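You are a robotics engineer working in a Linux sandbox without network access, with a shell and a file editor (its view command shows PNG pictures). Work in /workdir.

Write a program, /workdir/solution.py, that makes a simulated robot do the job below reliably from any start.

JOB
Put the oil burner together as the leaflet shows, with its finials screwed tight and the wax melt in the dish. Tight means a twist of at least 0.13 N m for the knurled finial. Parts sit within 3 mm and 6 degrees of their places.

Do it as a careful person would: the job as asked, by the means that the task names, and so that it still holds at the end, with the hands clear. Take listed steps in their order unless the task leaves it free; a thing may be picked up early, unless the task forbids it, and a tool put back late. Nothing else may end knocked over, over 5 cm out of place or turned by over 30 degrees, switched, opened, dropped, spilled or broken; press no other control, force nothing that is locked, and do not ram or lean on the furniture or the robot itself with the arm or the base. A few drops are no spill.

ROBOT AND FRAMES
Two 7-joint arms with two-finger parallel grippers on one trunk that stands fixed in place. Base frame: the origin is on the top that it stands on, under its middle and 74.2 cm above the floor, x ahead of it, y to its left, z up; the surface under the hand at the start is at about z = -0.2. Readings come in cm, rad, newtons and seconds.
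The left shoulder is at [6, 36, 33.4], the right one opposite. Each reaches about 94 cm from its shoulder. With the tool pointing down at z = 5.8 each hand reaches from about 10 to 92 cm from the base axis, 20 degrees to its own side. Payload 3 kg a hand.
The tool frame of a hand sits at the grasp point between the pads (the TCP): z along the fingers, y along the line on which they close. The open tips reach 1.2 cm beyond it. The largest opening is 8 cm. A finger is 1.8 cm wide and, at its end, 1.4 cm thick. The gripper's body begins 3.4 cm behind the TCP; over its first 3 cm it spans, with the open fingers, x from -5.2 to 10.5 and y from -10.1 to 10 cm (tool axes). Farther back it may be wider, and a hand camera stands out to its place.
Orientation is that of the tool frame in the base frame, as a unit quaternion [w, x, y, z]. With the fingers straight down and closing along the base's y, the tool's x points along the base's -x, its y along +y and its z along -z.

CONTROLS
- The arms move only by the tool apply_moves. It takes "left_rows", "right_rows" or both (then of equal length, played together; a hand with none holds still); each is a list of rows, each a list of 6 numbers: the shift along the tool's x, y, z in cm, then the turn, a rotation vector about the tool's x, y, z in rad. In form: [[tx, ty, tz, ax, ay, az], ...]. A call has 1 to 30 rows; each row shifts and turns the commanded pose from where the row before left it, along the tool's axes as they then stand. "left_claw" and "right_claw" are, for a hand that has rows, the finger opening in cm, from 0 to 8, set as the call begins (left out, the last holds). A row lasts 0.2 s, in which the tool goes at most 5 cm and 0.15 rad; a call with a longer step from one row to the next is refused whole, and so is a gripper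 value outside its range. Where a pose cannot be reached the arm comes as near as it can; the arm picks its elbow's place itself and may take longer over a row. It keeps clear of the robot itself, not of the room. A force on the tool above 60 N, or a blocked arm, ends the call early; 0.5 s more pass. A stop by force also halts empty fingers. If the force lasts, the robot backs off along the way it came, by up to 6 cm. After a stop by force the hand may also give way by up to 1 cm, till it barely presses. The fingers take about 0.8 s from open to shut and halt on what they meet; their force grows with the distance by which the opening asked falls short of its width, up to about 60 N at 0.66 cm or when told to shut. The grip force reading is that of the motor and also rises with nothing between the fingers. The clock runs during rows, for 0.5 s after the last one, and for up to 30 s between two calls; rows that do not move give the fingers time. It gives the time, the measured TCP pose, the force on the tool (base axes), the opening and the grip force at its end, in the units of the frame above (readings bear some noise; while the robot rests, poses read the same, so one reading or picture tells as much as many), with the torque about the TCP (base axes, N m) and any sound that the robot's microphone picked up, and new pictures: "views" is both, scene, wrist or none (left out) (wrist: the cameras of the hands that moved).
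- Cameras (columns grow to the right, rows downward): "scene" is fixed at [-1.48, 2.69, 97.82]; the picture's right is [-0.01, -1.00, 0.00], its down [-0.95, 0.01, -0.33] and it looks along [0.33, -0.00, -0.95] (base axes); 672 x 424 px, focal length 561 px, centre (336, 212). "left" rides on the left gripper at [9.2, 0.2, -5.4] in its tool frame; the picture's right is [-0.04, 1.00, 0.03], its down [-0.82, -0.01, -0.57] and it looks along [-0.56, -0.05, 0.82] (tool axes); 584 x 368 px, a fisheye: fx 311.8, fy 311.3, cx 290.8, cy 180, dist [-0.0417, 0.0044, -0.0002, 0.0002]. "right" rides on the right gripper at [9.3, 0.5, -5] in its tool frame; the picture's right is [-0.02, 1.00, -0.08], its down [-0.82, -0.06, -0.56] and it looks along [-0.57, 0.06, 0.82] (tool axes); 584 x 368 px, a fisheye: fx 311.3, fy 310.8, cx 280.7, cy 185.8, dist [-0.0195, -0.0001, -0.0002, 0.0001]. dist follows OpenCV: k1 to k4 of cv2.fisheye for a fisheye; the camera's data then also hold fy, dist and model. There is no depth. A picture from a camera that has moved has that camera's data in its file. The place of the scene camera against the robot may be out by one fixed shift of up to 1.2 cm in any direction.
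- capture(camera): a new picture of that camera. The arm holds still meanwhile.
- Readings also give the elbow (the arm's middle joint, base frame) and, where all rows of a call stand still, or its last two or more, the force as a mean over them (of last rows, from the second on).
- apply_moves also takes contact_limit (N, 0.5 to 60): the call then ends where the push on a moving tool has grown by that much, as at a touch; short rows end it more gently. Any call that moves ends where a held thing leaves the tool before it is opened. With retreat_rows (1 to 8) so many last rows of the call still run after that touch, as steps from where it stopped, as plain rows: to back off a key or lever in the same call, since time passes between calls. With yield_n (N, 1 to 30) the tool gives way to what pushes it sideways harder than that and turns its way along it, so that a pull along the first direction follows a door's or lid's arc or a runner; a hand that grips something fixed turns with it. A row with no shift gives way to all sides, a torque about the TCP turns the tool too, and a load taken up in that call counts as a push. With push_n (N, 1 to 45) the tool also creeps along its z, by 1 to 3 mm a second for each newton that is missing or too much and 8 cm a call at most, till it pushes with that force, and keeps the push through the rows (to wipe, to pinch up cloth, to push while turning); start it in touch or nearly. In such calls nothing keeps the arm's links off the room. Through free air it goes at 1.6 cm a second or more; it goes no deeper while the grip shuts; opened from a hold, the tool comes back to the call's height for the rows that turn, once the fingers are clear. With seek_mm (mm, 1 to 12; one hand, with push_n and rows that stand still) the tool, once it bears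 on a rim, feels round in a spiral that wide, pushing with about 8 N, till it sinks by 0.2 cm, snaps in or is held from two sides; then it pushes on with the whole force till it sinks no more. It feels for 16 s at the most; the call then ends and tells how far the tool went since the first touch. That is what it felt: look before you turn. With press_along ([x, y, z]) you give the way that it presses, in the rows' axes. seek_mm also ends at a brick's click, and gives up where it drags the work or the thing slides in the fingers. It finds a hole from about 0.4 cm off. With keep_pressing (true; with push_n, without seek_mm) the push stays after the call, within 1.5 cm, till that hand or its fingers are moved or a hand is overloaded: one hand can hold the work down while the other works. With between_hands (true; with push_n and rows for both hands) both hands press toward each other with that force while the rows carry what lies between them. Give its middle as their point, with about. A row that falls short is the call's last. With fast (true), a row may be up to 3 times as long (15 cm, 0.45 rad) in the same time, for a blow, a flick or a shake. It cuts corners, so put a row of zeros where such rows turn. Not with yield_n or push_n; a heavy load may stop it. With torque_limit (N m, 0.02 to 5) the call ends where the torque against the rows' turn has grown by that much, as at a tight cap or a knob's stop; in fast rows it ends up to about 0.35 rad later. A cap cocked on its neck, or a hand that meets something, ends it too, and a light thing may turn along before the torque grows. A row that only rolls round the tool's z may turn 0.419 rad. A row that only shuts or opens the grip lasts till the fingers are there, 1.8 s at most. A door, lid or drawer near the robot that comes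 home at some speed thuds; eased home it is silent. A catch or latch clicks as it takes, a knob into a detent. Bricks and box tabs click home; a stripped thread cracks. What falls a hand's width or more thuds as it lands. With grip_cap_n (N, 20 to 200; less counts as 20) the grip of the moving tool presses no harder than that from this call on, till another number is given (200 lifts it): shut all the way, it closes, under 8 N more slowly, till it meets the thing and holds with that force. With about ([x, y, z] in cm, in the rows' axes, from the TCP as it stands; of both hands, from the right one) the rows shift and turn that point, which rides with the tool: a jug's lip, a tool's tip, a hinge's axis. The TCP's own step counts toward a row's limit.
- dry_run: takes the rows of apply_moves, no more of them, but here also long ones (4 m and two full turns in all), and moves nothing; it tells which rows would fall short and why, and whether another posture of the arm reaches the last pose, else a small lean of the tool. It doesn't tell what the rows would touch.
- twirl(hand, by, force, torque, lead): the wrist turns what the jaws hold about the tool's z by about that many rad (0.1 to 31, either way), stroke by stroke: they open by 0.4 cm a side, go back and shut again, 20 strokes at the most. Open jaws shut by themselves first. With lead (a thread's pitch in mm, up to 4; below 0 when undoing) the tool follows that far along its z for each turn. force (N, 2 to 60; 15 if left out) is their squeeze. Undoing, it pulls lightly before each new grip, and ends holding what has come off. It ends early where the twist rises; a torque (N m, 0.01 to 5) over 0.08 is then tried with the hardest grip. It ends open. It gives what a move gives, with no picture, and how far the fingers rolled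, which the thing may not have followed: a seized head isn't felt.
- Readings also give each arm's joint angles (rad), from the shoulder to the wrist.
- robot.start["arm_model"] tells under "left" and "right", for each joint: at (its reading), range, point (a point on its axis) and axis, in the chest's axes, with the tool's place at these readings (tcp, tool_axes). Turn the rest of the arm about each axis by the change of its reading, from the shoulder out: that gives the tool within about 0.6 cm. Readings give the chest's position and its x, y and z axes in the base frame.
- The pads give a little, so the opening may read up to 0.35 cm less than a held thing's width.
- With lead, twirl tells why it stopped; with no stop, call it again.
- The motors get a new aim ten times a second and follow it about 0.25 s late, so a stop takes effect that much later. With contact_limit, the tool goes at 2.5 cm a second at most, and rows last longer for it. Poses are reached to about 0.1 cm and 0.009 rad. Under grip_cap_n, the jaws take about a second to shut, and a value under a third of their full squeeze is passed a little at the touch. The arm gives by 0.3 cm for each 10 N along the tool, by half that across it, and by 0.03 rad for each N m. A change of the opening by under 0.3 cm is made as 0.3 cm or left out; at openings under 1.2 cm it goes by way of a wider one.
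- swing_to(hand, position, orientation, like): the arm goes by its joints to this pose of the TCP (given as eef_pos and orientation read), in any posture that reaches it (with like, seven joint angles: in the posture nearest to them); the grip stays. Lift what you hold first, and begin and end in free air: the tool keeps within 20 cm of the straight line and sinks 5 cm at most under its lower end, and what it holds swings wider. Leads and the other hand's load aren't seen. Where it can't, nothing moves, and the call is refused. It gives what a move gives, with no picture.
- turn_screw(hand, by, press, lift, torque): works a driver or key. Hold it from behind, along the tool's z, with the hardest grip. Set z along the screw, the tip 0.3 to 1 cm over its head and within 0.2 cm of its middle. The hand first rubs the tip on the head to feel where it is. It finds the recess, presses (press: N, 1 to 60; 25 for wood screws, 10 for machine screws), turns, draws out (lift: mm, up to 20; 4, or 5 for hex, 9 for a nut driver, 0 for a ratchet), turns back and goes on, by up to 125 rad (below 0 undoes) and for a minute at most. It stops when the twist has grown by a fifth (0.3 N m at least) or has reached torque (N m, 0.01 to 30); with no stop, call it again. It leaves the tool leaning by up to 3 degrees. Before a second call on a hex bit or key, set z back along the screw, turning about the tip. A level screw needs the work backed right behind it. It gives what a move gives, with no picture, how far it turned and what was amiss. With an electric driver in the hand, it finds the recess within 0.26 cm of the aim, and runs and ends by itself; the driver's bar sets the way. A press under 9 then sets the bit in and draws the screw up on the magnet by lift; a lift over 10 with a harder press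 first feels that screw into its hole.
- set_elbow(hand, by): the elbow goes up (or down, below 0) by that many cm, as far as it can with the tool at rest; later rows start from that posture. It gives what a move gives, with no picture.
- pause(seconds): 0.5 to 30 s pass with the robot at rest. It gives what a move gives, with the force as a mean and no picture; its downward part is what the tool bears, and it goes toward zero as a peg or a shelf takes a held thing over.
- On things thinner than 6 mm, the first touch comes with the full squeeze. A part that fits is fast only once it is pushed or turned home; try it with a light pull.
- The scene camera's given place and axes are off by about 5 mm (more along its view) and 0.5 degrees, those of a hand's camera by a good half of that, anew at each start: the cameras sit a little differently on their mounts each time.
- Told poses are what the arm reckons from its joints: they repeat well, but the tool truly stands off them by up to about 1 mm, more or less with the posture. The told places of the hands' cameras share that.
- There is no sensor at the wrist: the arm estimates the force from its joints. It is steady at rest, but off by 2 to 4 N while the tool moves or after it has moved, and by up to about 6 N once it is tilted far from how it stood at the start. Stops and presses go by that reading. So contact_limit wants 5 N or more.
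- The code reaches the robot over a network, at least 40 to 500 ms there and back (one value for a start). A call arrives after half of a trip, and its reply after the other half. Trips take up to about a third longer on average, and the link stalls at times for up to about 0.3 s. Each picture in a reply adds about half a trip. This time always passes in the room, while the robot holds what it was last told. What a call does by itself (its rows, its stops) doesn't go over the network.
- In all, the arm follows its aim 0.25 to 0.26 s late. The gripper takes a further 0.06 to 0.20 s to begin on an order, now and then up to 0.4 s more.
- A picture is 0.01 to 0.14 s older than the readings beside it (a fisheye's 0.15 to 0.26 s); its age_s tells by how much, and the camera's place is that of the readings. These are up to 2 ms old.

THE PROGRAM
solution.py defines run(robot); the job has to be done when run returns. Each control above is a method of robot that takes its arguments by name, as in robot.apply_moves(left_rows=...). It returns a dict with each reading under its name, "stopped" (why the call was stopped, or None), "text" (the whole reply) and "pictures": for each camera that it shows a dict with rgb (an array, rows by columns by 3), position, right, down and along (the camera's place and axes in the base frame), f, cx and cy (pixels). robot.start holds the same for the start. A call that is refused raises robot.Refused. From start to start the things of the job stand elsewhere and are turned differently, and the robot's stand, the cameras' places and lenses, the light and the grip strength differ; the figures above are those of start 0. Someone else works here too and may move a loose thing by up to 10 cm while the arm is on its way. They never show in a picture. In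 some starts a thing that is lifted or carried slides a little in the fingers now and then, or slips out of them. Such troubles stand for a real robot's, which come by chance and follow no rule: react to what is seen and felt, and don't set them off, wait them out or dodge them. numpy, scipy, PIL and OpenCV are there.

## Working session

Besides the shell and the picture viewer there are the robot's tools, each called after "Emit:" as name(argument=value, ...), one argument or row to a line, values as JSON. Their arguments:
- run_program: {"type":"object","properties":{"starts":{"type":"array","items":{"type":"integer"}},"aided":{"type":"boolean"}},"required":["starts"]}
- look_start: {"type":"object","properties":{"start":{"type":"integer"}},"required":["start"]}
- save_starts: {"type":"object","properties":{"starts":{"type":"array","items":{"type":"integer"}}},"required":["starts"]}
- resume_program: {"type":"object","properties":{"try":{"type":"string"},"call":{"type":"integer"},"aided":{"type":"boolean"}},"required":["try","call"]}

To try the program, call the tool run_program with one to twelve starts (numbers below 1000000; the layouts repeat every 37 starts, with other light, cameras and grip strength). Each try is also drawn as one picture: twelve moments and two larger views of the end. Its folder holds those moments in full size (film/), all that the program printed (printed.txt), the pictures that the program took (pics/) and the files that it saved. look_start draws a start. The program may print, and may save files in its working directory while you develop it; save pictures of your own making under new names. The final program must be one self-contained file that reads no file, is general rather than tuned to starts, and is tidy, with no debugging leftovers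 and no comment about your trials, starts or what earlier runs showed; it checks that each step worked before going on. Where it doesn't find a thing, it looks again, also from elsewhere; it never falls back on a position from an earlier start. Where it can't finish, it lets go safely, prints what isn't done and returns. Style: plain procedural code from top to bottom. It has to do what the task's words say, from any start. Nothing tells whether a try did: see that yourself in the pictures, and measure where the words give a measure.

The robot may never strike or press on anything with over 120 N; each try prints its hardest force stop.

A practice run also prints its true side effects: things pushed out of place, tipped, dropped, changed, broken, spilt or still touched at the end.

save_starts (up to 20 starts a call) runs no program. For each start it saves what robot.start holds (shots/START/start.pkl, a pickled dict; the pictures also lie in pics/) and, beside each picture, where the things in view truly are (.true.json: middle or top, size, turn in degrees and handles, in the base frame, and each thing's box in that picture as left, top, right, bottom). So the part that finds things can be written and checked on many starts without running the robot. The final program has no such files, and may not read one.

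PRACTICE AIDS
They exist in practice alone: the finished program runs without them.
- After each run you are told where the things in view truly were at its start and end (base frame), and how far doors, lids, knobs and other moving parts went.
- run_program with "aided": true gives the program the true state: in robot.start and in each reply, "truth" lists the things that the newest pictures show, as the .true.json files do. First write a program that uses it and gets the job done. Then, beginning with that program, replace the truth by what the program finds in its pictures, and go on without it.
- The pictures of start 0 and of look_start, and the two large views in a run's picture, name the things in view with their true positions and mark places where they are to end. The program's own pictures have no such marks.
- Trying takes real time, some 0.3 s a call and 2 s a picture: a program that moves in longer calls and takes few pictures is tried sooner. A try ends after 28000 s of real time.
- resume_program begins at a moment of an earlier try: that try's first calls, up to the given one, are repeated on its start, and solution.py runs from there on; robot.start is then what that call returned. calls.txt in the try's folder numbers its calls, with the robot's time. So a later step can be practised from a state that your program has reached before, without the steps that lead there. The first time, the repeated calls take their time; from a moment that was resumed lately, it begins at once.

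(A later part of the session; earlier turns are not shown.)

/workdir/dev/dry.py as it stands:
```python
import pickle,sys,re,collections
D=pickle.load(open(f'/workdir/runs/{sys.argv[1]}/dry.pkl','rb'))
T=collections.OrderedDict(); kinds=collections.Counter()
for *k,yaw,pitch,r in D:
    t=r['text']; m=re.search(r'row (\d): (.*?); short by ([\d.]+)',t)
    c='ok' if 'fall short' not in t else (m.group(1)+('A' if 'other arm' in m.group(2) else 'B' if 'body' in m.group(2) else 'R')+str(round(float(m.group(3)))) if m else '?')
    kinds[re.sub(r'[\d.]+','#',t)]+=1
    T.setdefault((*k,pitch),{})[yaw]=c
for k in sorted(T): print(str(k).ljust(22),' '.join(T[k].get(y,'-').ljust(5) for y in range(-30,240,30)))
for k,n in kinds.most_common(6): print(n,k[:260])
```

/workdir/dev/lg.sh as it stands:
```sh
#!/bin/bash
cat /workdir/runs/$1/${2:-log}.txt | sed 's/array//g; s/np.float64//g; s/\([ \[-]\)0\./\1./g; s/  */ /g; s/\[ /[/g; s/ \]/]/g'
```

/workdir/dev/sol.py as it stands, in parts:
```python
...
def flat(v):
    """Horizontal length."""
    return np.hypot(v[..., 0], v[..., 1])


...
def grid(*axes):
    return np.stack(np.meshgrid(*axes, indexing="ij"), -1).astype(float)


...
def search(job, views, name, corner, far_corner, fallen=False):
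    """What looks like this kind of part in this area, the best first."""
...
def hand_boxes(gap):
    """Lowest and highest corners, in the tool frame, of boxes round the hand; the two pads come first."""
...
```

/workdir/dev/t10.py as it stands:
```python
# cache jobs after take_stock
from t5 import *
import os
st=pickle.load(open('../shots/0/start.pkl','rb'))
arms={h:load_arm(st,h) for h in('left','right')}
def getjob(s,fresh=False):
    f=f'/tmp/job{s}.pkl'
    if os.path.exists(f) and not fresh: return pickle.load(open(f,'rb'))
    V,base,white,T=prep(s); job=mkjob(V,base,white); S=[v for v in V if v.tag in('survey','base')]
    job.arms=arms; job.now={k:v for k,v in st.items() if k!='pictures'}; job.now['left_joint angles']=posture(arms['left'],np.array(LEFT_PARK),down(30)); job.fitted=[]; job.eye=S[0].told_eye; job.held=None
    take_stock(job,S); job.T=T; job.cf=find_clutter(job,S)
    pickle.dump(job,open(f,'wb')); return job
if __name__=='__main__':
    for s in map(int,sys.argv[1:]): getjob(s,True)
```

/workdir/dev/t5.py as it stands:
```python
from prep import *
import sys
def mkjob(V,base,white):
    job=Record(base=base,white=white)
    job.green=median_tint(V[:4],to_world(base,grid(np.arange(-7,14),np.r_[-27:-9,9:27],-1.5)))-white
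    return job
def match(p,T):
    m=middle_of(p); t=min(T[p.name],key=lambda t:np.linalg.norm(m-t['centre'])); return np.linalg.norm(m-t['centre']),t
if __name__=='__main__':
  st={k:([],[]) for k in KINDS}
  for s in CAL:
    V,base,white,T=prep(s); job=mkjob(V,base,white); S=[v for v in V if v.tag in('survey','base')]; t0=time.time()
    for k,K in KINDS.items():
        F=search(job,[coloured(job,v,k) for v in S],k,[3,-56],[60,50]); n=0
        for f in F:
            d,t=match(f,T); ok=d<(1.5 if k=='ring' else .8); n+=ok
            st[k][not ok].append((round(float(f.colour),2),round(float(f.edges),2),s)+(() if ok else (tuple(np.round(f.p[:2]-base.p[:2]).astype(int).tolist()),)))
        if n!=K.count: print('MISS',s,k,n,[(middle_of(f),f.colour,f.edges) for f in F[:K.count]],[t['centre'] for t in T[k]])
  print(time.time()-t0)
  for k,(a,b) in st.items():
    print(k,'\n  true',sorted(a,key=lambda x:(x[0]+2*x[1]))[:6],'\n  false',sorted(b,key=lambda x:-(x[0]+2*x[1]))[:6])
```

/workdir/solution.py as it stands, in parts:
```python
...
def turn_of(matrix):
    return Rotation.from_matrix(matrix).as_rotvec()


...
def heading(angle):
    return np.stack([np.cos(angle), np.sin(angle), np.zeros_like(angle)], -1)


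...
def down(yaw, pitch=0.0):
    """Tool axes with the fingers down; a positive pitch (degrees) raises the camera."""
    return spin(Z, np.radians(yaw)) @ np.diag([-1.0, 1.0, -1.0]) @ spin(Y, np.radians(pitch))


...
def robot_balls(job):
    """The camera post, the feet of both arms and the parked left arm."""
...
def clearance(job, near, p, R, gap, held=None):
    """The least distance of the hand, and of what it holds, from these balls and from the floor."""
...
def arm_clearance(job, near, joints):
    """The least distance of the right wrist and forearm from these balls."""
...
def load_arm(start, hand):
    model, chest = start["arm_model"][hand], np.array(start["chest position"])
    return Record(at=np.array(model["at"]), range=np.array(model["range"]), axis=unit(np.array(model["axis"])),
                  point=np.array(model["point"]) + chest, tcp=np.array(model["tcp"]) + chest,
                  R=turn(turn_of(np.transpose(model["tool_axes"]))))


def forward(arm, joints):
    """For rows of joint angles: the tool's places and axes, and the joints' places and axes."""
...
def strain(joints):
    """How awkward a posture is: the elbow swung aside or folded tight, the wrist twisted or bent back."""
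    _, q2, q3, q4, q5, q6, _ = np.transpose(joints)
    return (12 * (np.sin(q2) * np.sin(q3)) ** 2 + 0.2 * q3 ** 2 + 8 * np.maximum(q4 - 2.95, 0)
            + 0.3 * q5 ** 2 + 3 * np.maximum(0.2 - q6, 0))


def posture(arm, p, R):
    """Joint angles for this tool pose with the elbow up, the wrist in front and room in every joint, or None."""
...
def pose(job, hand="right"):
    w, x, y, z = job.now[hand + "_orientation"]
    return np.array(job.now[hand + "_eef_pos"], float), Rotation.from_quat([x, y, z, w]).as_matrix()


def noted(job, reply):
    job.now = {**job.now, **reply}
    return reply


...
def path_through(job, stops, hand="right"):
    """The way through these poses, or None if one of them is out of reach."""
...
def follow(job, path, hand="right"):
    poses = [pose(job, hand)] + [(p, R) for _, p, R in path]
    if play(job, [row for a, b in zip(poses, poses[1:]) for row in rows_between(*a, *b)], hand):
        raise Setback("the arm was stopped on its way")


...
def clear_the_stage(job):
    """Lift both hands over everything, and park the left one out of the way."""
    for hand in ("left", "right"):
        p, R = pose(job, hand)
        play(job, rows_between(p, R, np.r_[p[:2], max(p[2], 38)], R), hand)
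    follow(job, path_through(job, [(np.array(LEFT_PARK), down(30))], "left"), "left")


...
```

```bash
cd /workdir/dev; python3 dry.py 017_start17
```

```text
(18.4, 25.6, -30)      -     2A9   2A2   3B6   ok    ok    ok    ok    3B5  
(18.4, 25.6, -20)      2A7   2A5   2A2   3B6   ok    ok    ok    ok    3B5  
(18.4, 25.6, -10)      2A4   3B5   2A1   3B7   3B3   ok    ok    ok    3B5  
(18.4, 25.6, 0)        2A1   3B4   2A0   2A1   3B5   ok    ok    3B0   2A0  
(18.4, 25.6, 10)       3B2   3B2   3B5   2A1   2A2   3B5   2A1   3B5   2A1  
(18.4, 25.6, 20)       3B0   ok    3B5   2A1   2A2   2A5   2A6   2A5   2A2  
(18.4, 25.6, 30)       ok    ok    3B5   2A1   2A5   -     -     2A9   2A2  
(19.7, 34.9, -30)      -     2A14  2A8   2A5   2B2   3B4   ok    ok    2R3  
(19.7, 34.9, -20)      -     2A8   2A6   2A5   2B2   3B6   3B1   ok    3B1  
(19.7, 34.9, -10)      2A9   2A6   2A4   2A5   2A3   2B1   3B3   3B3   3B3  
(19.7, 34.9, 0)        2A5   2A4   2A1   2A4   2A4   2A4   3B4   3B4   2A3  
(19.7, 34.9, 10)       2A2   2A2   3B2   2A5   2A6   2A4   2A5   2A4   2A4  
(19.7, 34.9, 20)       3A3   3A4   3B0   2A2   2A6   2A9   2A11  2A8   2A6  
(19.7, 34.9, 30)       ok    ok    2R3   -     -     -     2A15  2A14  2A8  
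(19.9, 29, -30)        -     -     2A4   2B1   3B4   ok    ok    ok    3B1  
(19.9, 29, -20)        2A9   2A5   2A3   2A1   3B5   ok    ok    ok    3B3  
(19.9, 29, -10)        2A5   2A1   2A2   2A2   3B6   ok    ok    ok    3B5  
(19.9, 29, 0)          2A2   3A6   3B6   2A2   2A1   ok    3B4   3B4   3B6  
(19.9, 29, 10)         3A4   3B2   3B5   2A1   2A3   3B5   2A2   2A0   2A2  
(19.9, 29, 20)         3B0   3B0   3B3   2A1   2A4   2A5   2A6   2A5   2A3  
(19.9, 29, 30)         ok    ok    3B1   2A1   2A6   2A10  -     -     2A4  
(22, 22, -30)          -     -     3B6   ok    ok    ok    ok    ok    ok   
(22, 22, -20)          2B2   ok    3B4   ok    ok    ok    ok    ok    ok   
(22, 22, -10)          3B5   ok    ok    ok    ok    ok    ok    ok    ok   
(22, 22, 0)            3B1   ok    ok    ok    ok    ok    ok    ok    ok   
(22, 22, 10)           ok    ok    ok    ok    ok    ok    ok    ok    ok   
(22, 22, 20)           ok    ok    ok    ok    ok    ok    2A1   ok    3B5  
(22, 22, 30)           ok    ok    ok    ok    -     -     -     -     3B6  
(22, 37, -30)          -     -     -     2A4   2B1   3B3   ok    ok    -    
(22, 37, -20)          -     2A8   2A4   2A4   2A1   3B5   ok    ok    2R1  
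(22, 37, -10)          2A8   2A7   2A1   2A3   2A2   3B5   ok    ok    ok   
(22, 37, 0)            2A4   2A4   3B4   2A1   2A3   3B6   ok    ok    ok   
(22, 37, 10)           3B2   3A4   3B2   2A1   2A4   2A4   2A4   2A2   2A3  
(22, 37, 20)           3B0   3B0   2R1   -     -     2A9   2A9   2A7   2A5  
(22, 37, 30)           ok    ok    -     -     -     -     2A15  -     -    
(24, 31.4, -30)        -     -     2A2   2B1   3B2   ok    ok    ok    ok   
(24, 31.4, -20)        2A8   2A3   3B6   3B6   3B4   ok    ok    ok    ok   
(24, 31.4, -10)        2A3   2A1   ok    3B5   3B5   ok    ok    ok    ok   
(24, 31.4, 0)          3B4   3B4   ok    3B5   3B5   ok    ok    ok    ok   
(24, 31.4, 10)         3B2   3B2   ok    3B5   3B5   3B4   ok    ok    ok   
(24, 31.4, 20)         ok    ok    ok    3B3   2A1   2A4   2A4   2A3   3B6  
(24, 31.4, 30)         ok    ok    ok    -     -     2A9   -     -     2A2  
(26, 38, -30)          -     -     -     2B1   3B5   ok    ok    2R1   -    
(26, 38, -20)          -     2A5   2B2   3B6   3B5   ok    ok    ok    -    
(26, 38, -10)          2A5   2A1   3B5   ok    3B4   ok    ok    ok    ok   
(26, 38, 0)            ok    3B3   3B1   ok    3B4   ok    ok    ok    ok   
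(26, 38, 10)           ok    ok    ok    2R1   2A3   2A2   2A1   ok    ok   
(26, 38, 20)           ok    ok    -     -     -     -     2A7   2A5   ok   
(26, 38, 30)           ok    2R1   -     -     -     -     -     -     -    
147 every row is in reach
85 right hand would fall short: row #, # (row #: the arm would meet the other arm; short by # cm and # rad; no clear posture reaches the last pose from here)
38 right hand would fall short: row # (row #: the arm would meet the robot's body; short by # cm and # rad; no clear posture reaches the last pose from here; it does with the tool turned by [#, #, #] rad about the base axes)
32 right hand would fall short: row #, # (row #: the arm would meet the other arm; short by # cm and # rad; no clear posture reaches the last pose from here; it does with the tool turned by [#, #, #] rad about the base axes)
20 right hand would fall short: row # (row #: the arm would meet the robot's body; short by # cm and # rad; no clear posture reaches the last pose from here; it does with the tool turned by [#, #, -#] rad about the base axes)
17 right hand would fall short: row # (row #: the arm would meet the robot's body; short by # cm and # rad; no clear posture reaches the last pose from here; it does with the tool turned by [-#, #, #] rad about the base axes)
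```

```bash
cd /workdir
cat src/[a-z]_*.py > solution.py; cat >> solution.py <<'E'

def run(robot):
    import pickle,time
    np.set_printoptions(precision=2, suppress=True, linewidth=200)
    job = Record(robot=robot, now=dict(robot.start), arms={hand: load_arm(robot.start, hand) for hand in ("left", "right")}, held=None,base=Record(p=np.array([60,60,0.]),R=np.eye(3),scale=1.))
    clear_the_stage(job); A=job.arms['right']; out=[]
    q=[.44,-.3,-1.15,2.1,-.28,1.2,0]; p,R=forward(job.arms['left'],q)[:2]; x, y, z, w = Rotation.from_matrix(R[0]).as_quat().tolist()
    noted(job,robot.swing_to(hand='left',position=p[0].tolist(),orientation=[w,x,y,z],like=q))
    rng=np.random.default_rng(0); B=robot_balls(job)
    for start,gen,n in (([30,-5,22.],lambda:rng.uniform(8,16)*heading(rng.uniform(-1.1,1.0))+rng.choice([2,2,8,14,25])*Z,350),([38,-28,22.],lambda:[6,-36,0]+rng.uniform(12,24)*heading(rng.uniform(-.9,1.4))+rng.choice([2,2,5])*Z,300)):
        follow(job,path_through(job,[(np.array(start),down(60))]))
        here=pose(job); k=0
        while k<n:
            p=gen(); yaw,pitch=rng.uniform(0,360),rng.uniform(-30,55); R=down(yaw,pitch); q=posture(A,p,R)
            if q is None or strain(q)>2: continue
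            c=min(clearance(job,B,p+3*Z,R,4.) if 0 else clearance(job,B,p,R,4.),arm_clearance(job,B,q))
            if c<-.5 or c>8: continue
            a=p-6.5*R[:,2]; k+=1
            rows=[np.r_[(a-here[0])@here[1],turn_of(here[1].T@R)].tolist(),[0,0,6.5,0,0,0]]
            r=robot.dry_run(right_rows=rows); out.append((p,yaw,pitch,r))
    pickle.dump(out,open('dry.pkl','wb'))
E
```

```text
(no output)
```

Emit:
run_program(
  starts=[17],
)

```text
start 17: the program ran to its end; ended at 110 s after 656 calls; force stops 0; side effects: none; picture: runs/018_start17/film.png
truly, at the start (base frame, cm): candle cup middle [12.0, 8.6, 0.7], turned 92.0 degrees; pink tea light middle [19.7, -7.8, 1.3], turned 78.0 degrees; glass wind shield middle [47.9, -22.8, 2.4], turned -28.0 degrees; brass dish ring middle [35.9, 34.2, 1.8], turned -109.0 degrees; wooden column middle [24.2, 27.3, 4.2], turned 74.0 degrees; wooden column middle [23.3, 33.7, 4.2], turned -142.0 degrees; wooden column middle [22.1, 36.8, 4.2], turned 141.0 degrees; ceramic dish middle [32.5, -10.9, 1.7], turned -123.0 degrees; lavender wax melt middle [37.0, -22.5, 0.7], turned -2.0 degrees; knurled finial middle [18.4, -22.0, 0.9], turned 74.0 degrees; knurled finial middle [33.2, 2.7, 1.7], turned 35.0 degrees; knurled finial middle [38.4, 7.6, 1.7], turned 88.0 degrees; deodorant can middle [23.6, 58.9, 8.2], turned 65.0 degrees; blue t-shirt middle [41.4, 62.4, 2.7], its own corners (two of the hem, then the upper outer ends) [[35.0, 63.9, 0.1], [38.2, 55.3, 0.1], [41.3, 52.7, 0.0], [36.6, 70.4, 0.0]], the middle of its top edge [51.4, 60.7, 0.1], 20% lying open; oil burner leaflet middle [56.0, 19.1, 13.2], turned -91.0 degrees; cleanser dispenser middle [62.0, -17.3, 8.8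], turned 36.0 degrees
truly, at the end (base frame, cm): candle cup middle [12.0, 8.6, 0.7], turned 92.0 degrees; pink tea light middle [19.7, -7.8, 1.3], turned 78.0 degrees; glass wind shield middle [47.9, -22.8, 2.4], turned -28.0 degrees; brass dish ring middle [35.9, 34.2, 1.8], turned -109.0 degrees; wooden column middle [24.2, 27.3, 4.2], turned 74.0 degrees; wooden column middle [23.3, 33.7, 4.2], turned -142.0 degrees; wooden column middle [22.1, 36.8, 4.2], turned 141.0 degrees; ceramic dish middle [32.5, -10.9, 1.7], turned -123.0 degrees; lavender wax melt middle [37.0, -22.5, 0.7], turned -2.0 degrees; knurled finial middle [18.4, -22.0, 0.9], turned 74.0 degrees; knurled finial middle [33.2, 2.7, 1.7], turned 35.0 degrees; knurled finial middle [38.4, 7.6, 1.7], turned 88.0 degrees; cleanser dispenser middle [62.0, -17.3, 8.8], turned 36.0 degrees; blue t-shirt middle [41.4, 62.4, 2.7], its own corners (two of the hem, then the upper outer ends) [[35.0, 63.9, 0.1], [38.2, 55.3, 0.1], [41.3, 52.7, 0.0], [36.6, 70.4, 0.0]], the middle of its top edge [51.4, 60.7, 0.1], 20% lying open; deodorant can middle [23.6, 58.9, 8.2], turned 65.0 degrees
truly, parts that move: clothes peg jaw turns from 0 (shut) to 21 (open) degrees: -0 at the start, -0 to -0 on the way, -0 at the end; clothes peg jaw turns from 0 (shut) to 21 (open) degrees: -0 at the start, -0 to -0 on the way, -0 at the end
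```

```bash
cd /workdir/dev; cat > fitdry.py <<'E'
from t10 import *
import re,collections
A=arms['right']; QL=[.44,-.3,-1.15,2.1,-.28,1.2,0]
job=Record(arms=arms,now={'left_joint angles':QL},base=Record(p=np.array([60,60,-20.]),R=np.eye(3),scale=1.))
D=[(np.array([x,y,6.8]),yaw,pitch,r) for x,y,yaw,pitch,r in pickle.load(open('../runs/017_start17/dry.pkl','rb'))]+pickle.load(open('../runs/018_start17/dry.pkl','rb'))
S=[]
for p,yaw,pitch,r in D:
    t=r['text']; last=3 if p[1]>20 else 2
    ok='fall short' not in t or str(last) not in t[:t.index('(')]
    lab='ok' if ok else 'no' if 'no clear posture' in t else 'amb'
    R=down(yaw,pitch); S.append(Record(p=p,R=R,q=posture(A,p,R),lab=lab,zone='L' if p[1]>20 else 'P' if flat(p)<16.1 else 'R',t=t,yaw=yaw,pitch=pitch))
def report(B):
    for z in 'LPR':
        for lab in ('ok','amb','no'):
            c=np.array([min(clearance(job,B,s.p,s.R,8.),arm_clearance(job,B,s.q)) for s in S if s.zone==z and s.lab==lab])
            print(z,lab,np.histogram(c,[-20,-3,-2,-1,0,1,2,3,4,5,6,8,30])[0])
if __name__=='__main__':
    print('      -3 -2 -1 0 1 2 3 4 5 6 8'); report(robot_balls(job))
    print(collections.Counter((s.zone,re.search(r'row \d: (.*?);',s.t).group(1)) for s in S if s.lab!='ok'))
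E
python3 fitdry.py
```

```text
      -3 -2 -1 0 1 2 3 4 5 6 8
L ok [ 0  0  0  0  2  3 11 15 28 38 32 21]
L amb [0 0 0 0 0 2 1 4 0 1 0 0]
L no [25 27 27 49 31 30 26 14  0  0  0  0]Traceback (most recent call last):
  File "/workdir/dev/fitdry.py", line 18, in <module>
    print('      -3 -2 -1 0 1 2 3 4 5 6 8'); report(robot_balls(job))
                                             ~~~~~~^^^^^^^^^^^^^^^^^^
  File "/workdir/dev/fitdry.py", line 15, in report
    c=np.array([min(clearance(job,B,s.p,s.R,8.),arm_clearance(job,B,s.q)) for s in S if s.zone==z and s.lab==lab])
                                                ~~~~~~~~~~~~~^^^^^^^^^^^
  File "/workdir/dev/sol.py", line 689, in arm_clearance
    p, R, points, _ = forward(job.arms["right"], joints)
                      ~~~~~~~^^^^^^^^^^^^^^^^^^^^^^^^^^^
  File "/workdir/dev/sol.py", line 710, in forward
    for point, axis, angles in zip(arm.point, arm.axis, (joints - arm.at).T):
                                                         ~~~~~~~^~~~~~~~
TypeError: unsupported operand type(s) for -: 'NoneType' and 'float'
```

```bash
cd /workdir/dev; sed -i 's/^def report/S=[s for s in S if s.q is not None]\ndef report/' fitdry.py; python3 fitdry.py
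```

```text
      -3 -2 -1 0 1 2 3 4 5 6 8
L ok [ 0  0  0  0  2  3 11 15 28 38 32 21]
L amb [0 0 0 0 0 2 1 4 0 1 0 0]
L no [25 27 27 49 31 30 26 14  0  0  0  0]
P ok [ 0  0  2 25 73 69 44 48 19 13 14  0]
P amb [ 0  0  1  8 15  9  4  0  2  0  0  0]
P no [0 0 0 0 3 0 0 0 0 0 0 0]
R ok [ 0  0  0  2  2  5 11 12 34 28 45 83]
R amb [ 0  0  0  0  1  1  3  3  5  7  4 13]
R no [ 0  0  0  3  9 16  7  6  0  0  0  0]
Counter({('L', 'the arm would meet the other arm'): 137, ('L', "the arm would meet the robot's body"): 96, ('R', "the arm would meet the robot's body"): 63, ('P', "the arm would meet the robot's body"): 34, ('R', 'joint 2, 4 at its end (1 is at the shoulder)'): 10, ('L', 'the arm is stretched'): 4, ('P', 'the arm would meet the other arm'): 4, ('R', 'joint 4, 7 at its end (1 is at the shoulder)'): 3, ('P', 'joint 2, 7 at its end (1 is at the shoulder)'): 2, ('R', 'joint 4 at its end (1 is at the shoulder)'): 2, ('P', 'joint 7 at its end (1 is at the shoulder)'): 1, ('P', 'joint 4 at its end (1 is at the shoulder)'): 1})
```

```bash
cd /workdir/dev; python3 - <<'E'
from fitdry import *
S2=[s for s in S if s.zone!='P' and s.lab!='amb']
ok=np.array([s.lab=='ok' for s in S2])
# distance of each sample's hand/arm from axis points
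C=grid([-4,-2,0,2],0,np.arange(0,40,2.)).reshape(-1,3)
H=np.zeros((len(S2),len(C))); W=H.copy()
boxes=hand_boxes(8.); m,h=boxes.mean(1),(boxes[:,1]-boxes[:,0])/2
for i,s in enumerate(S2):
    P=C+[6,36 if s.zone=='L' else -36,0]
    b=np.abs(((P-s.p)@s.R)[:,None]-m)-h; H[i]=np.linalg.norm(np.maximum(b,0),axis=2).min(1)
    p,R,pts,_=forward(A,s.q); cs=np.vstack([p-21*R[...,2],*np.linspace(pts[:,5],pts[:,3],6)[:3]]); W[i]=np.linalg.norm(cs[:,None]-P,axis=2).min(0)-6.5
zs=np.array([s.zone for s in S2]); D=np.minimum(H,W)
for z in 'LR':
    print(z); print(D[ok&(zs==z)].min(0).reshape(4,-1).round(1))
r=D[ok].min(0); c=(D-r).min(1); print(np.sort(c[~ok])[::-1][:30].round(1))
k=C[:,0]==0; c=(D[:,k]-r[k]).min(1); print(np.sort(c[~ok])[::-1][:30].round(1))
E
```

```text
L
[[15.5 14.5 13.4 12.6 12.  11.7 11.8 11.5 11.1 11.  11.3 11.9 11.5 11.4 11.4 11.7 12.2 12.8 13.7 14.7]
 [14.1 13.4 12.6 11.7 11.  10.7 10.5  9.6  9.1  9.   9.4 10.   9.6  9.4  9.4  9.7 10.3 11.  12.  13.1]
 [12.7 11.8 11.3 11.  10.4 10.1  8.8  7.8  7.1  7.   7.5  8.1  7.6  7.4  7.4  7.8  8.4  9.3 10.3 11.5]
 [11.2 10.2  9.6  9.3  8.7  8.5  7.4  6.   5.2  5.   5.6  6.2  5.7  5.4  5.5  5.9  6.6  7.5  8.7 10. ]]
R
[[11.  10.8 11.  10.9 10.6 10.6 11.1 11.8 12.1 12.1 12.5 13.1 14.  14.4 14.  13.8 13.7 13.2 12.7 12.5]
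 [10.2 10.  10.2  9.8  9.5  9.5 10.  10.7 10.4 10.4 10.8 11.5 12.5 13.8 13.3 13.1 13.  12.6 12.1 11.9]
 [ 9.5  9.3  9.6  9.1  8.7  8.7  9.3  9.2  8.8  8.8  9.3 10.1 11.3 12.6 12.4 12.3 12.3 11.9 11.2 10.6]
 [ 7.7  7.4  7.7  8.4  8.3  8.   7.4  7.3  7.3  7.4  7.9  8.9 10.2 11.  10.6 10.5 10.5 10.2  9.6  8.9]]
[ 1.1  1.   0.9  0.9  0.7  0.7  0.7  0.6  0.5  0.4  0.4  0.4  0.4  0.1  0.   0.   0.  -0.  -0.  -0.1 -0.1 -0.1 -0.1 -0.1 -0.1 -0.1 -0.1 -0.1 -0.2 -0.2]
[1.5 1.4 1.3 1.3 1.1 1.1 1.1 1.1 1.1 1.1 1.  0.9 0.9 0.8 0.8 0.8 0.8 0.7 0.7 0.6 0.5 0.5 0.5 0.5 0.4 0.4 0.4 0.4 0.4 0.4]
```

```bash
cd /workdir/dev; ./lg.sh 015_start13 | sed -n '14,15p;27,112p' | grep -v "sight" | cut -c1-170; ./lg.sh 015_start0 | tail -24 | cut -c1-170
```

```text
67 stock #11 [31.98 4.66 1.58] 1.04 [.38 -.4 -.31 -. -. -.01] 
 ring[41.6 23.76 1.31] t0 c0.88 e0.77 err[-1. -.04 .01] T0 
89 GRASP cup[8.59 1.91 .02] t0 c0.86 e0.79 err[-.01 .01 -.08] T0 direct False room .81 tilt 50.00 cost 7.90
101 held 4.31 cup[12.19 3.18 4.72] t0 c0.86 e0.79 err[-.01 -.02 -.08] T0
106 grip #13 [. . .] [. . .] cup[28.33 -6.86 4.85] t0 c0.86 e0.79 err[.03 -.06 -.15] T0
113 stop [28.68 -7.09 2.24] [.5, -.9, 1.0] ['contact_limit'] []
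113 lower -.02
118 ASIDE cup[28.35 -6.91 .9] t0 c0.00 e0.00 err[-.05 -.01 -.1] T0
130 GRASP cup[28.39 -6.93 .9] t0 c0.93 e0.79 err[-.01 -.03 -.1] T0 direct True room 1.35 tilt 10.21 cost .48
151 held 4.31 cup[29.21 -7.31 7.29] t1 c0.93 e0.79 err[.01 -.01 -.11] T0
154 grip #16 [. . .] [. . .] cup[32. 4.64 13.22] t0 c0.93 e0.79 err[-. -.06 -.08] T0
154 base True [-.02 .01 .] .86
168 grip #17 [. . .] [. . .] cup[31.97 4.67 4.05] t0 c0.93 e0.79 err[-.03 -.03 -.15] T0
179 stop [31.99 4.73 3.77] [-.4, .2, -.2] ['contact_limit'] []
179 lower .02
185 base True [-.01 .02 .] .80
185 SEAT #18 (True, ([. , .02, -.01]), 'cup[31.94 4.72 2.46] t0 c0.67 e0.57 err[-.06 .02 -.14] T0')
195 GRASP tea light[24.75 -16.26 .85] t0 c0.48 e0.61 err[-.15 -.06 -.05] T0 direct True room 1.50 tilt 10.00 cost .38
213 held 3.47 tea light[25.25 -15.64 7.29] t0 c0.48 e0.61 err[-.05 -.14 -.11] T0
218 grip #21 [. . .] [. . .] tea light[31.89 4.75 13.25] t0 c0.48 e0.61 err[-.11 -.05 -.15] T0
218 base True [-. -.01 .] .98
234 grip #22 [.11 . -.24] [-. -.09 -.] tea light[32.17 4.65 5.38] t0 c0.48 e0.45 err[.07 -.05 .08] T0
242 stop [31.93 4.71 4.95] [-.9, .4, -.7] ['contact_limit'] []
242 lower .18
248 base True [.01 -. .] .98
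248 SEAT #23 (True, ([-.01, .03, .01]), 'tea light[31.95 4.71 3.57] t0 c0.50 e0.72 err[-.05 .01 -.03] T0')
256 GRASP shield[42.69 -15.22 2.78] t0 c0.55 e0.56 err[-.01 -.02 -.02] T0 direct True room 1.50 tilt 10.00 cost .21
276 held 5.21 shield[43.39 -14.62 9.22] t0 c0.55 e0.56 err[-.01 -.02 -.08] T0
280 grip #26 [. . .] [. . .] shield[31.87 4.66 15.1] t0 c0.55 e0.56 err[.07 -.04 -.1] T0
280 base True [-.01 . .] .98
292 grip #27 [. . .] [. . .] shield[31.92 4.69 8.19] t0 c0.55 e0.56 err[.02 -.01 -.01] T0
306 stop [32. 4.68 6.56] [.0, .4, -1.4] ['contact_limit'] []
306 lower .02
313 base True [-.01 -.01 .] .98
313 SEAT #28 (True, ([-.04, .03, .02]), 'shield[31.93 4.7 4.37] t1 c-.02 e0.49 err[-.07 -. -.03] T0')
322 GRASP column[29.53 18.53 3.77] t0 c0.64 e0.84 err[.03 .03 -.03] T0 direct True room 1.50 tilt .00 cost .02
334 held 1.48 column[29.55 18.44 10.27] t0 c0.64 e0.84 err[.05 -.06 -.13] T0
337 grip #31 [-.06 -.01 .01] [. 1. .] column[36.4 4.21 16.19] t1 c0.64 e0.85 err[-.1 .01 -.11] T1
337 base True [.01 .01 .] .97
351 stop [36.78 4.02 12.1] [1.6, 2.0, -.6] ['contact_limit'] []
351 lower 3.90
363 stop [36.57 4.05 8.17] [1.3, .6, -1.3] ['push_n', 'seek_mm', 'press_along'] ['the right tool went since the first touch: [-.19, -.04, -.03]']
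365 stop [36.57 4.06 8.17] [.3, -.2, -1.5] ['contact_limit'] []
365 lower -.03
371 base True [-.07 -.07 .] .97
371 SEAT #32 (True, ([-.09, -.01, .01]), 'column[36.5 4.05 5.34] t1 c0.49 e0.66 err[. -.05 -.06] T0')
380 GRASP column[28.72 24.96 3.77] t0 c0.60 e0.79 err[.02 -.04 -.03] T0 direct True room 1.50 tilt .00 cost .01
401 held 1.60 column[28.72 24.89 10.29] t0 c0.60 e0.79 err[.02 -.11 -.21] T0
404 grip #35 [-.2 -. -.07] [-. .61 .] column[29.94 9.17 16.13] t0 c0.60 e0.86 err[-.06 .07 -.07] T1
404 base True [.02 -.01 .] .93
418 stop [30.11 8.73 11.23] [.4, 1.0, -3.3] ['contact_limit'] []
418 lower 3.03
437 stop [30.14 8.37 8.08] [-1.1, .2, -.1] ['push_n', 'seek_mm', 'press_along'] ['the right tool went since the first touch: [.07, -.37, -.09]']
438 stop [30.14 8.37 8.08] [-1.3, .9, -.7] ['contact_limit'] []
438 lower -.12
445 base True [.08 -.01 .] .51
445 SEAT #36 (True, ([-.09, -.08, -.02]), 'column[29.95 8.84 5.31] t1 c0.44 e0.59 err[-.25 .34 -.09] T0')
453 GRASP column[31.79 30.3 3.77] t0 c0.69 e0.82 err[-.01 -.1 -.03] T0 direct True room 1.50 tilt .00 cost .02
472 held 1.55 column[31.76 30.34 10.24] t0 c0.69 e0.82 err[-.04 -.06 -.06] T0
476 grip #39 [-.12 -. .06] [-. 1.13 .] column[29.41 .9 16.12] t1 c0.69 e0.84 err[.11 .1 -.08] T0
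476 base True [-.04 -.51 .] .74
490 stop [28.91 .09 12.72] [-.6, 1.1, -3.0] ['contact_limit'] []
490 lower 4.45
498 stop [28.97 .2 8.4] [-.2, .8, -2.2] ['push_n', 'seek_mm', 'press_along'] ['the right tool went since the first touch: [.01, .03, -.02]']
500 stop [28.96 .21 8.39] [-.6, .5, -1.7] ['contact_limit'] []
500 lower .12
506 base True [-.06 .02 .] .73
506 SEAT #40 (True, ([-. , .06, -.01]), 'column[29.05 .31 5.32] t1 c0.38 e0.64 err[-.05 -.09 -.08] T0')
1003 stop [29.38 5.02 11.2] [-.6, .9, -.1] ['contact_limit'] []
1003 lower .02
1008 base True [-.01 -. .] .51
1008 SEAT #63 (True, ([-. , -.03, .06]), 'dish[29.33 4.83 10.02] t1 c0.54 e0.80 err[.03 .03 .02] T0')
1016 sight #64 melt[27.09 -22.93 1.44] t0 c0.87 e0.76 err[-.01 -.03 -.06] T0
1019 sight #65 melt[26.99 -23. 1.73] t1 c0.88 e0.82 err[-.11 -.1 .23] T0
1022 sight #66 melt[27.08 -22.91 1.44] t0 c0.88 e0.85 err[-.02 -.01 -.06] T0
1022 GRASP melt[27.09 -22.91 1.44] t0 c0.94 e0.81 err[-.01 -.01 -.06] T0 direct True room 1.12 tilt 10.00 cost 2.60
1038 held 2.76 melt[27.77 -22.52 7.9] t0 c0.94 e0.81 err[-.03 -.02 -.1] T0
1038 SETBACK travel there is no clear way for the arm
1044 grip #67 [. . .] [. . .] melt[42.48 -11.88 5.42] t0 c0.94 e0.81 err[-.02 .02 -.08] T0
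1049 stop [42.48 -11.88 2.77] [.0, -.2, 1.0] ['contact_limit'] []
1049 lower -.05
1052 ASIDE melt[42.47 -11.92 1.44] t0 c0.00 e0.00 err[.07 -.02 -.06] T0
1056 sight #68 melt[42.46 -11.91 1.44] t0 c0.88 e0.85 err[.06 -.01 -.06] T0
1058 sight #69 melt[42.44 -11.93 1.44] t0 c0.88 e0.88 err[.04 -.03 -.06] T0
1058 GRASP melt[42.45 -11.92 1.44] t0 c0.93 e0.84 err[.05 -.02 -.06] T0 direct True room 1.50 tilt .08 cost .13
1071 held 2.73 melt[42.46 -11.89 7.93] t0 c0.93 e0.84 err[-.04 .01 -.07] T1
1074 grip #70 [. . .] [. . .] melt[29.21 4.8 14.41] t0 c0.93 e0.84 err[.01 .1 -.09] T1
1074 base False [. . .] .35
1083 stop [29.36 4.88 12.31] [-.3, 1.4, .2] ['contact_limit'] []
1083 lower -.06
1088 base False [. . .] .35
1088 SEAT #71 (True, ([-.04, -.02, .02]), 'melt[29.28 4.83 10.99] t1 c0.83 e0.88 err[-.02 -.07 -.01] T0')
```

```bash
cd /workdir && ls src dev runs | head -120 && wc -l src/*
```

```text
dev:
build.sh
calib.pkl
cam0.py
data.py
dry.py
e1.py
e2.py
e3.py
e4.py
e4h.py
e5.py
e6.py
e7.py
e8.py
ed.py
fit0.py
fit1.py
fitdry.py
hooks.py
k.py
kin0.py
lg.sh
lib0.py
load.py
mont.py
prep.py
rj.py
sol.py
t1.py
t10.py
t11.py
t12.py
t2.py
t3.py
t4.py
t5.py
t6.py
t7.py
t8.py
t9.py
top.py
truth.py
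x0.npy

runs:
003_start0
004_start0
005_start0
006_start0
007_start0
008_start0
009_start0
010_start0
011_start1
011_start10
011_start16
011_start17
011_start2
011_start4
012_start0
012_start13
012_start18
012_start21
012_start24
012_start30
012_start33
012_start52
012_start56
012_start8
013_start17
014_start0
014_start20
015_start0
015_start13
015_start20
016_start17
017_start17
018_start17

src:
a_head.py
b_geom.py
c_view.py
d_fit.py
e_find.py
f_room.py
g_arm.py
h_move.py
i_plan.py
j_task.py
   68 src/a_head.py
   62 src/b_geom.py
   68 src/c_view.py
  195 src/d_fit.py
  157 src/e_find.py
  143 src/f_room.py
   67 src/g_arm.py
  149 src/h_move.py
  117 src/i_plan.py
  422 src/j_task.py
 1448 total
```

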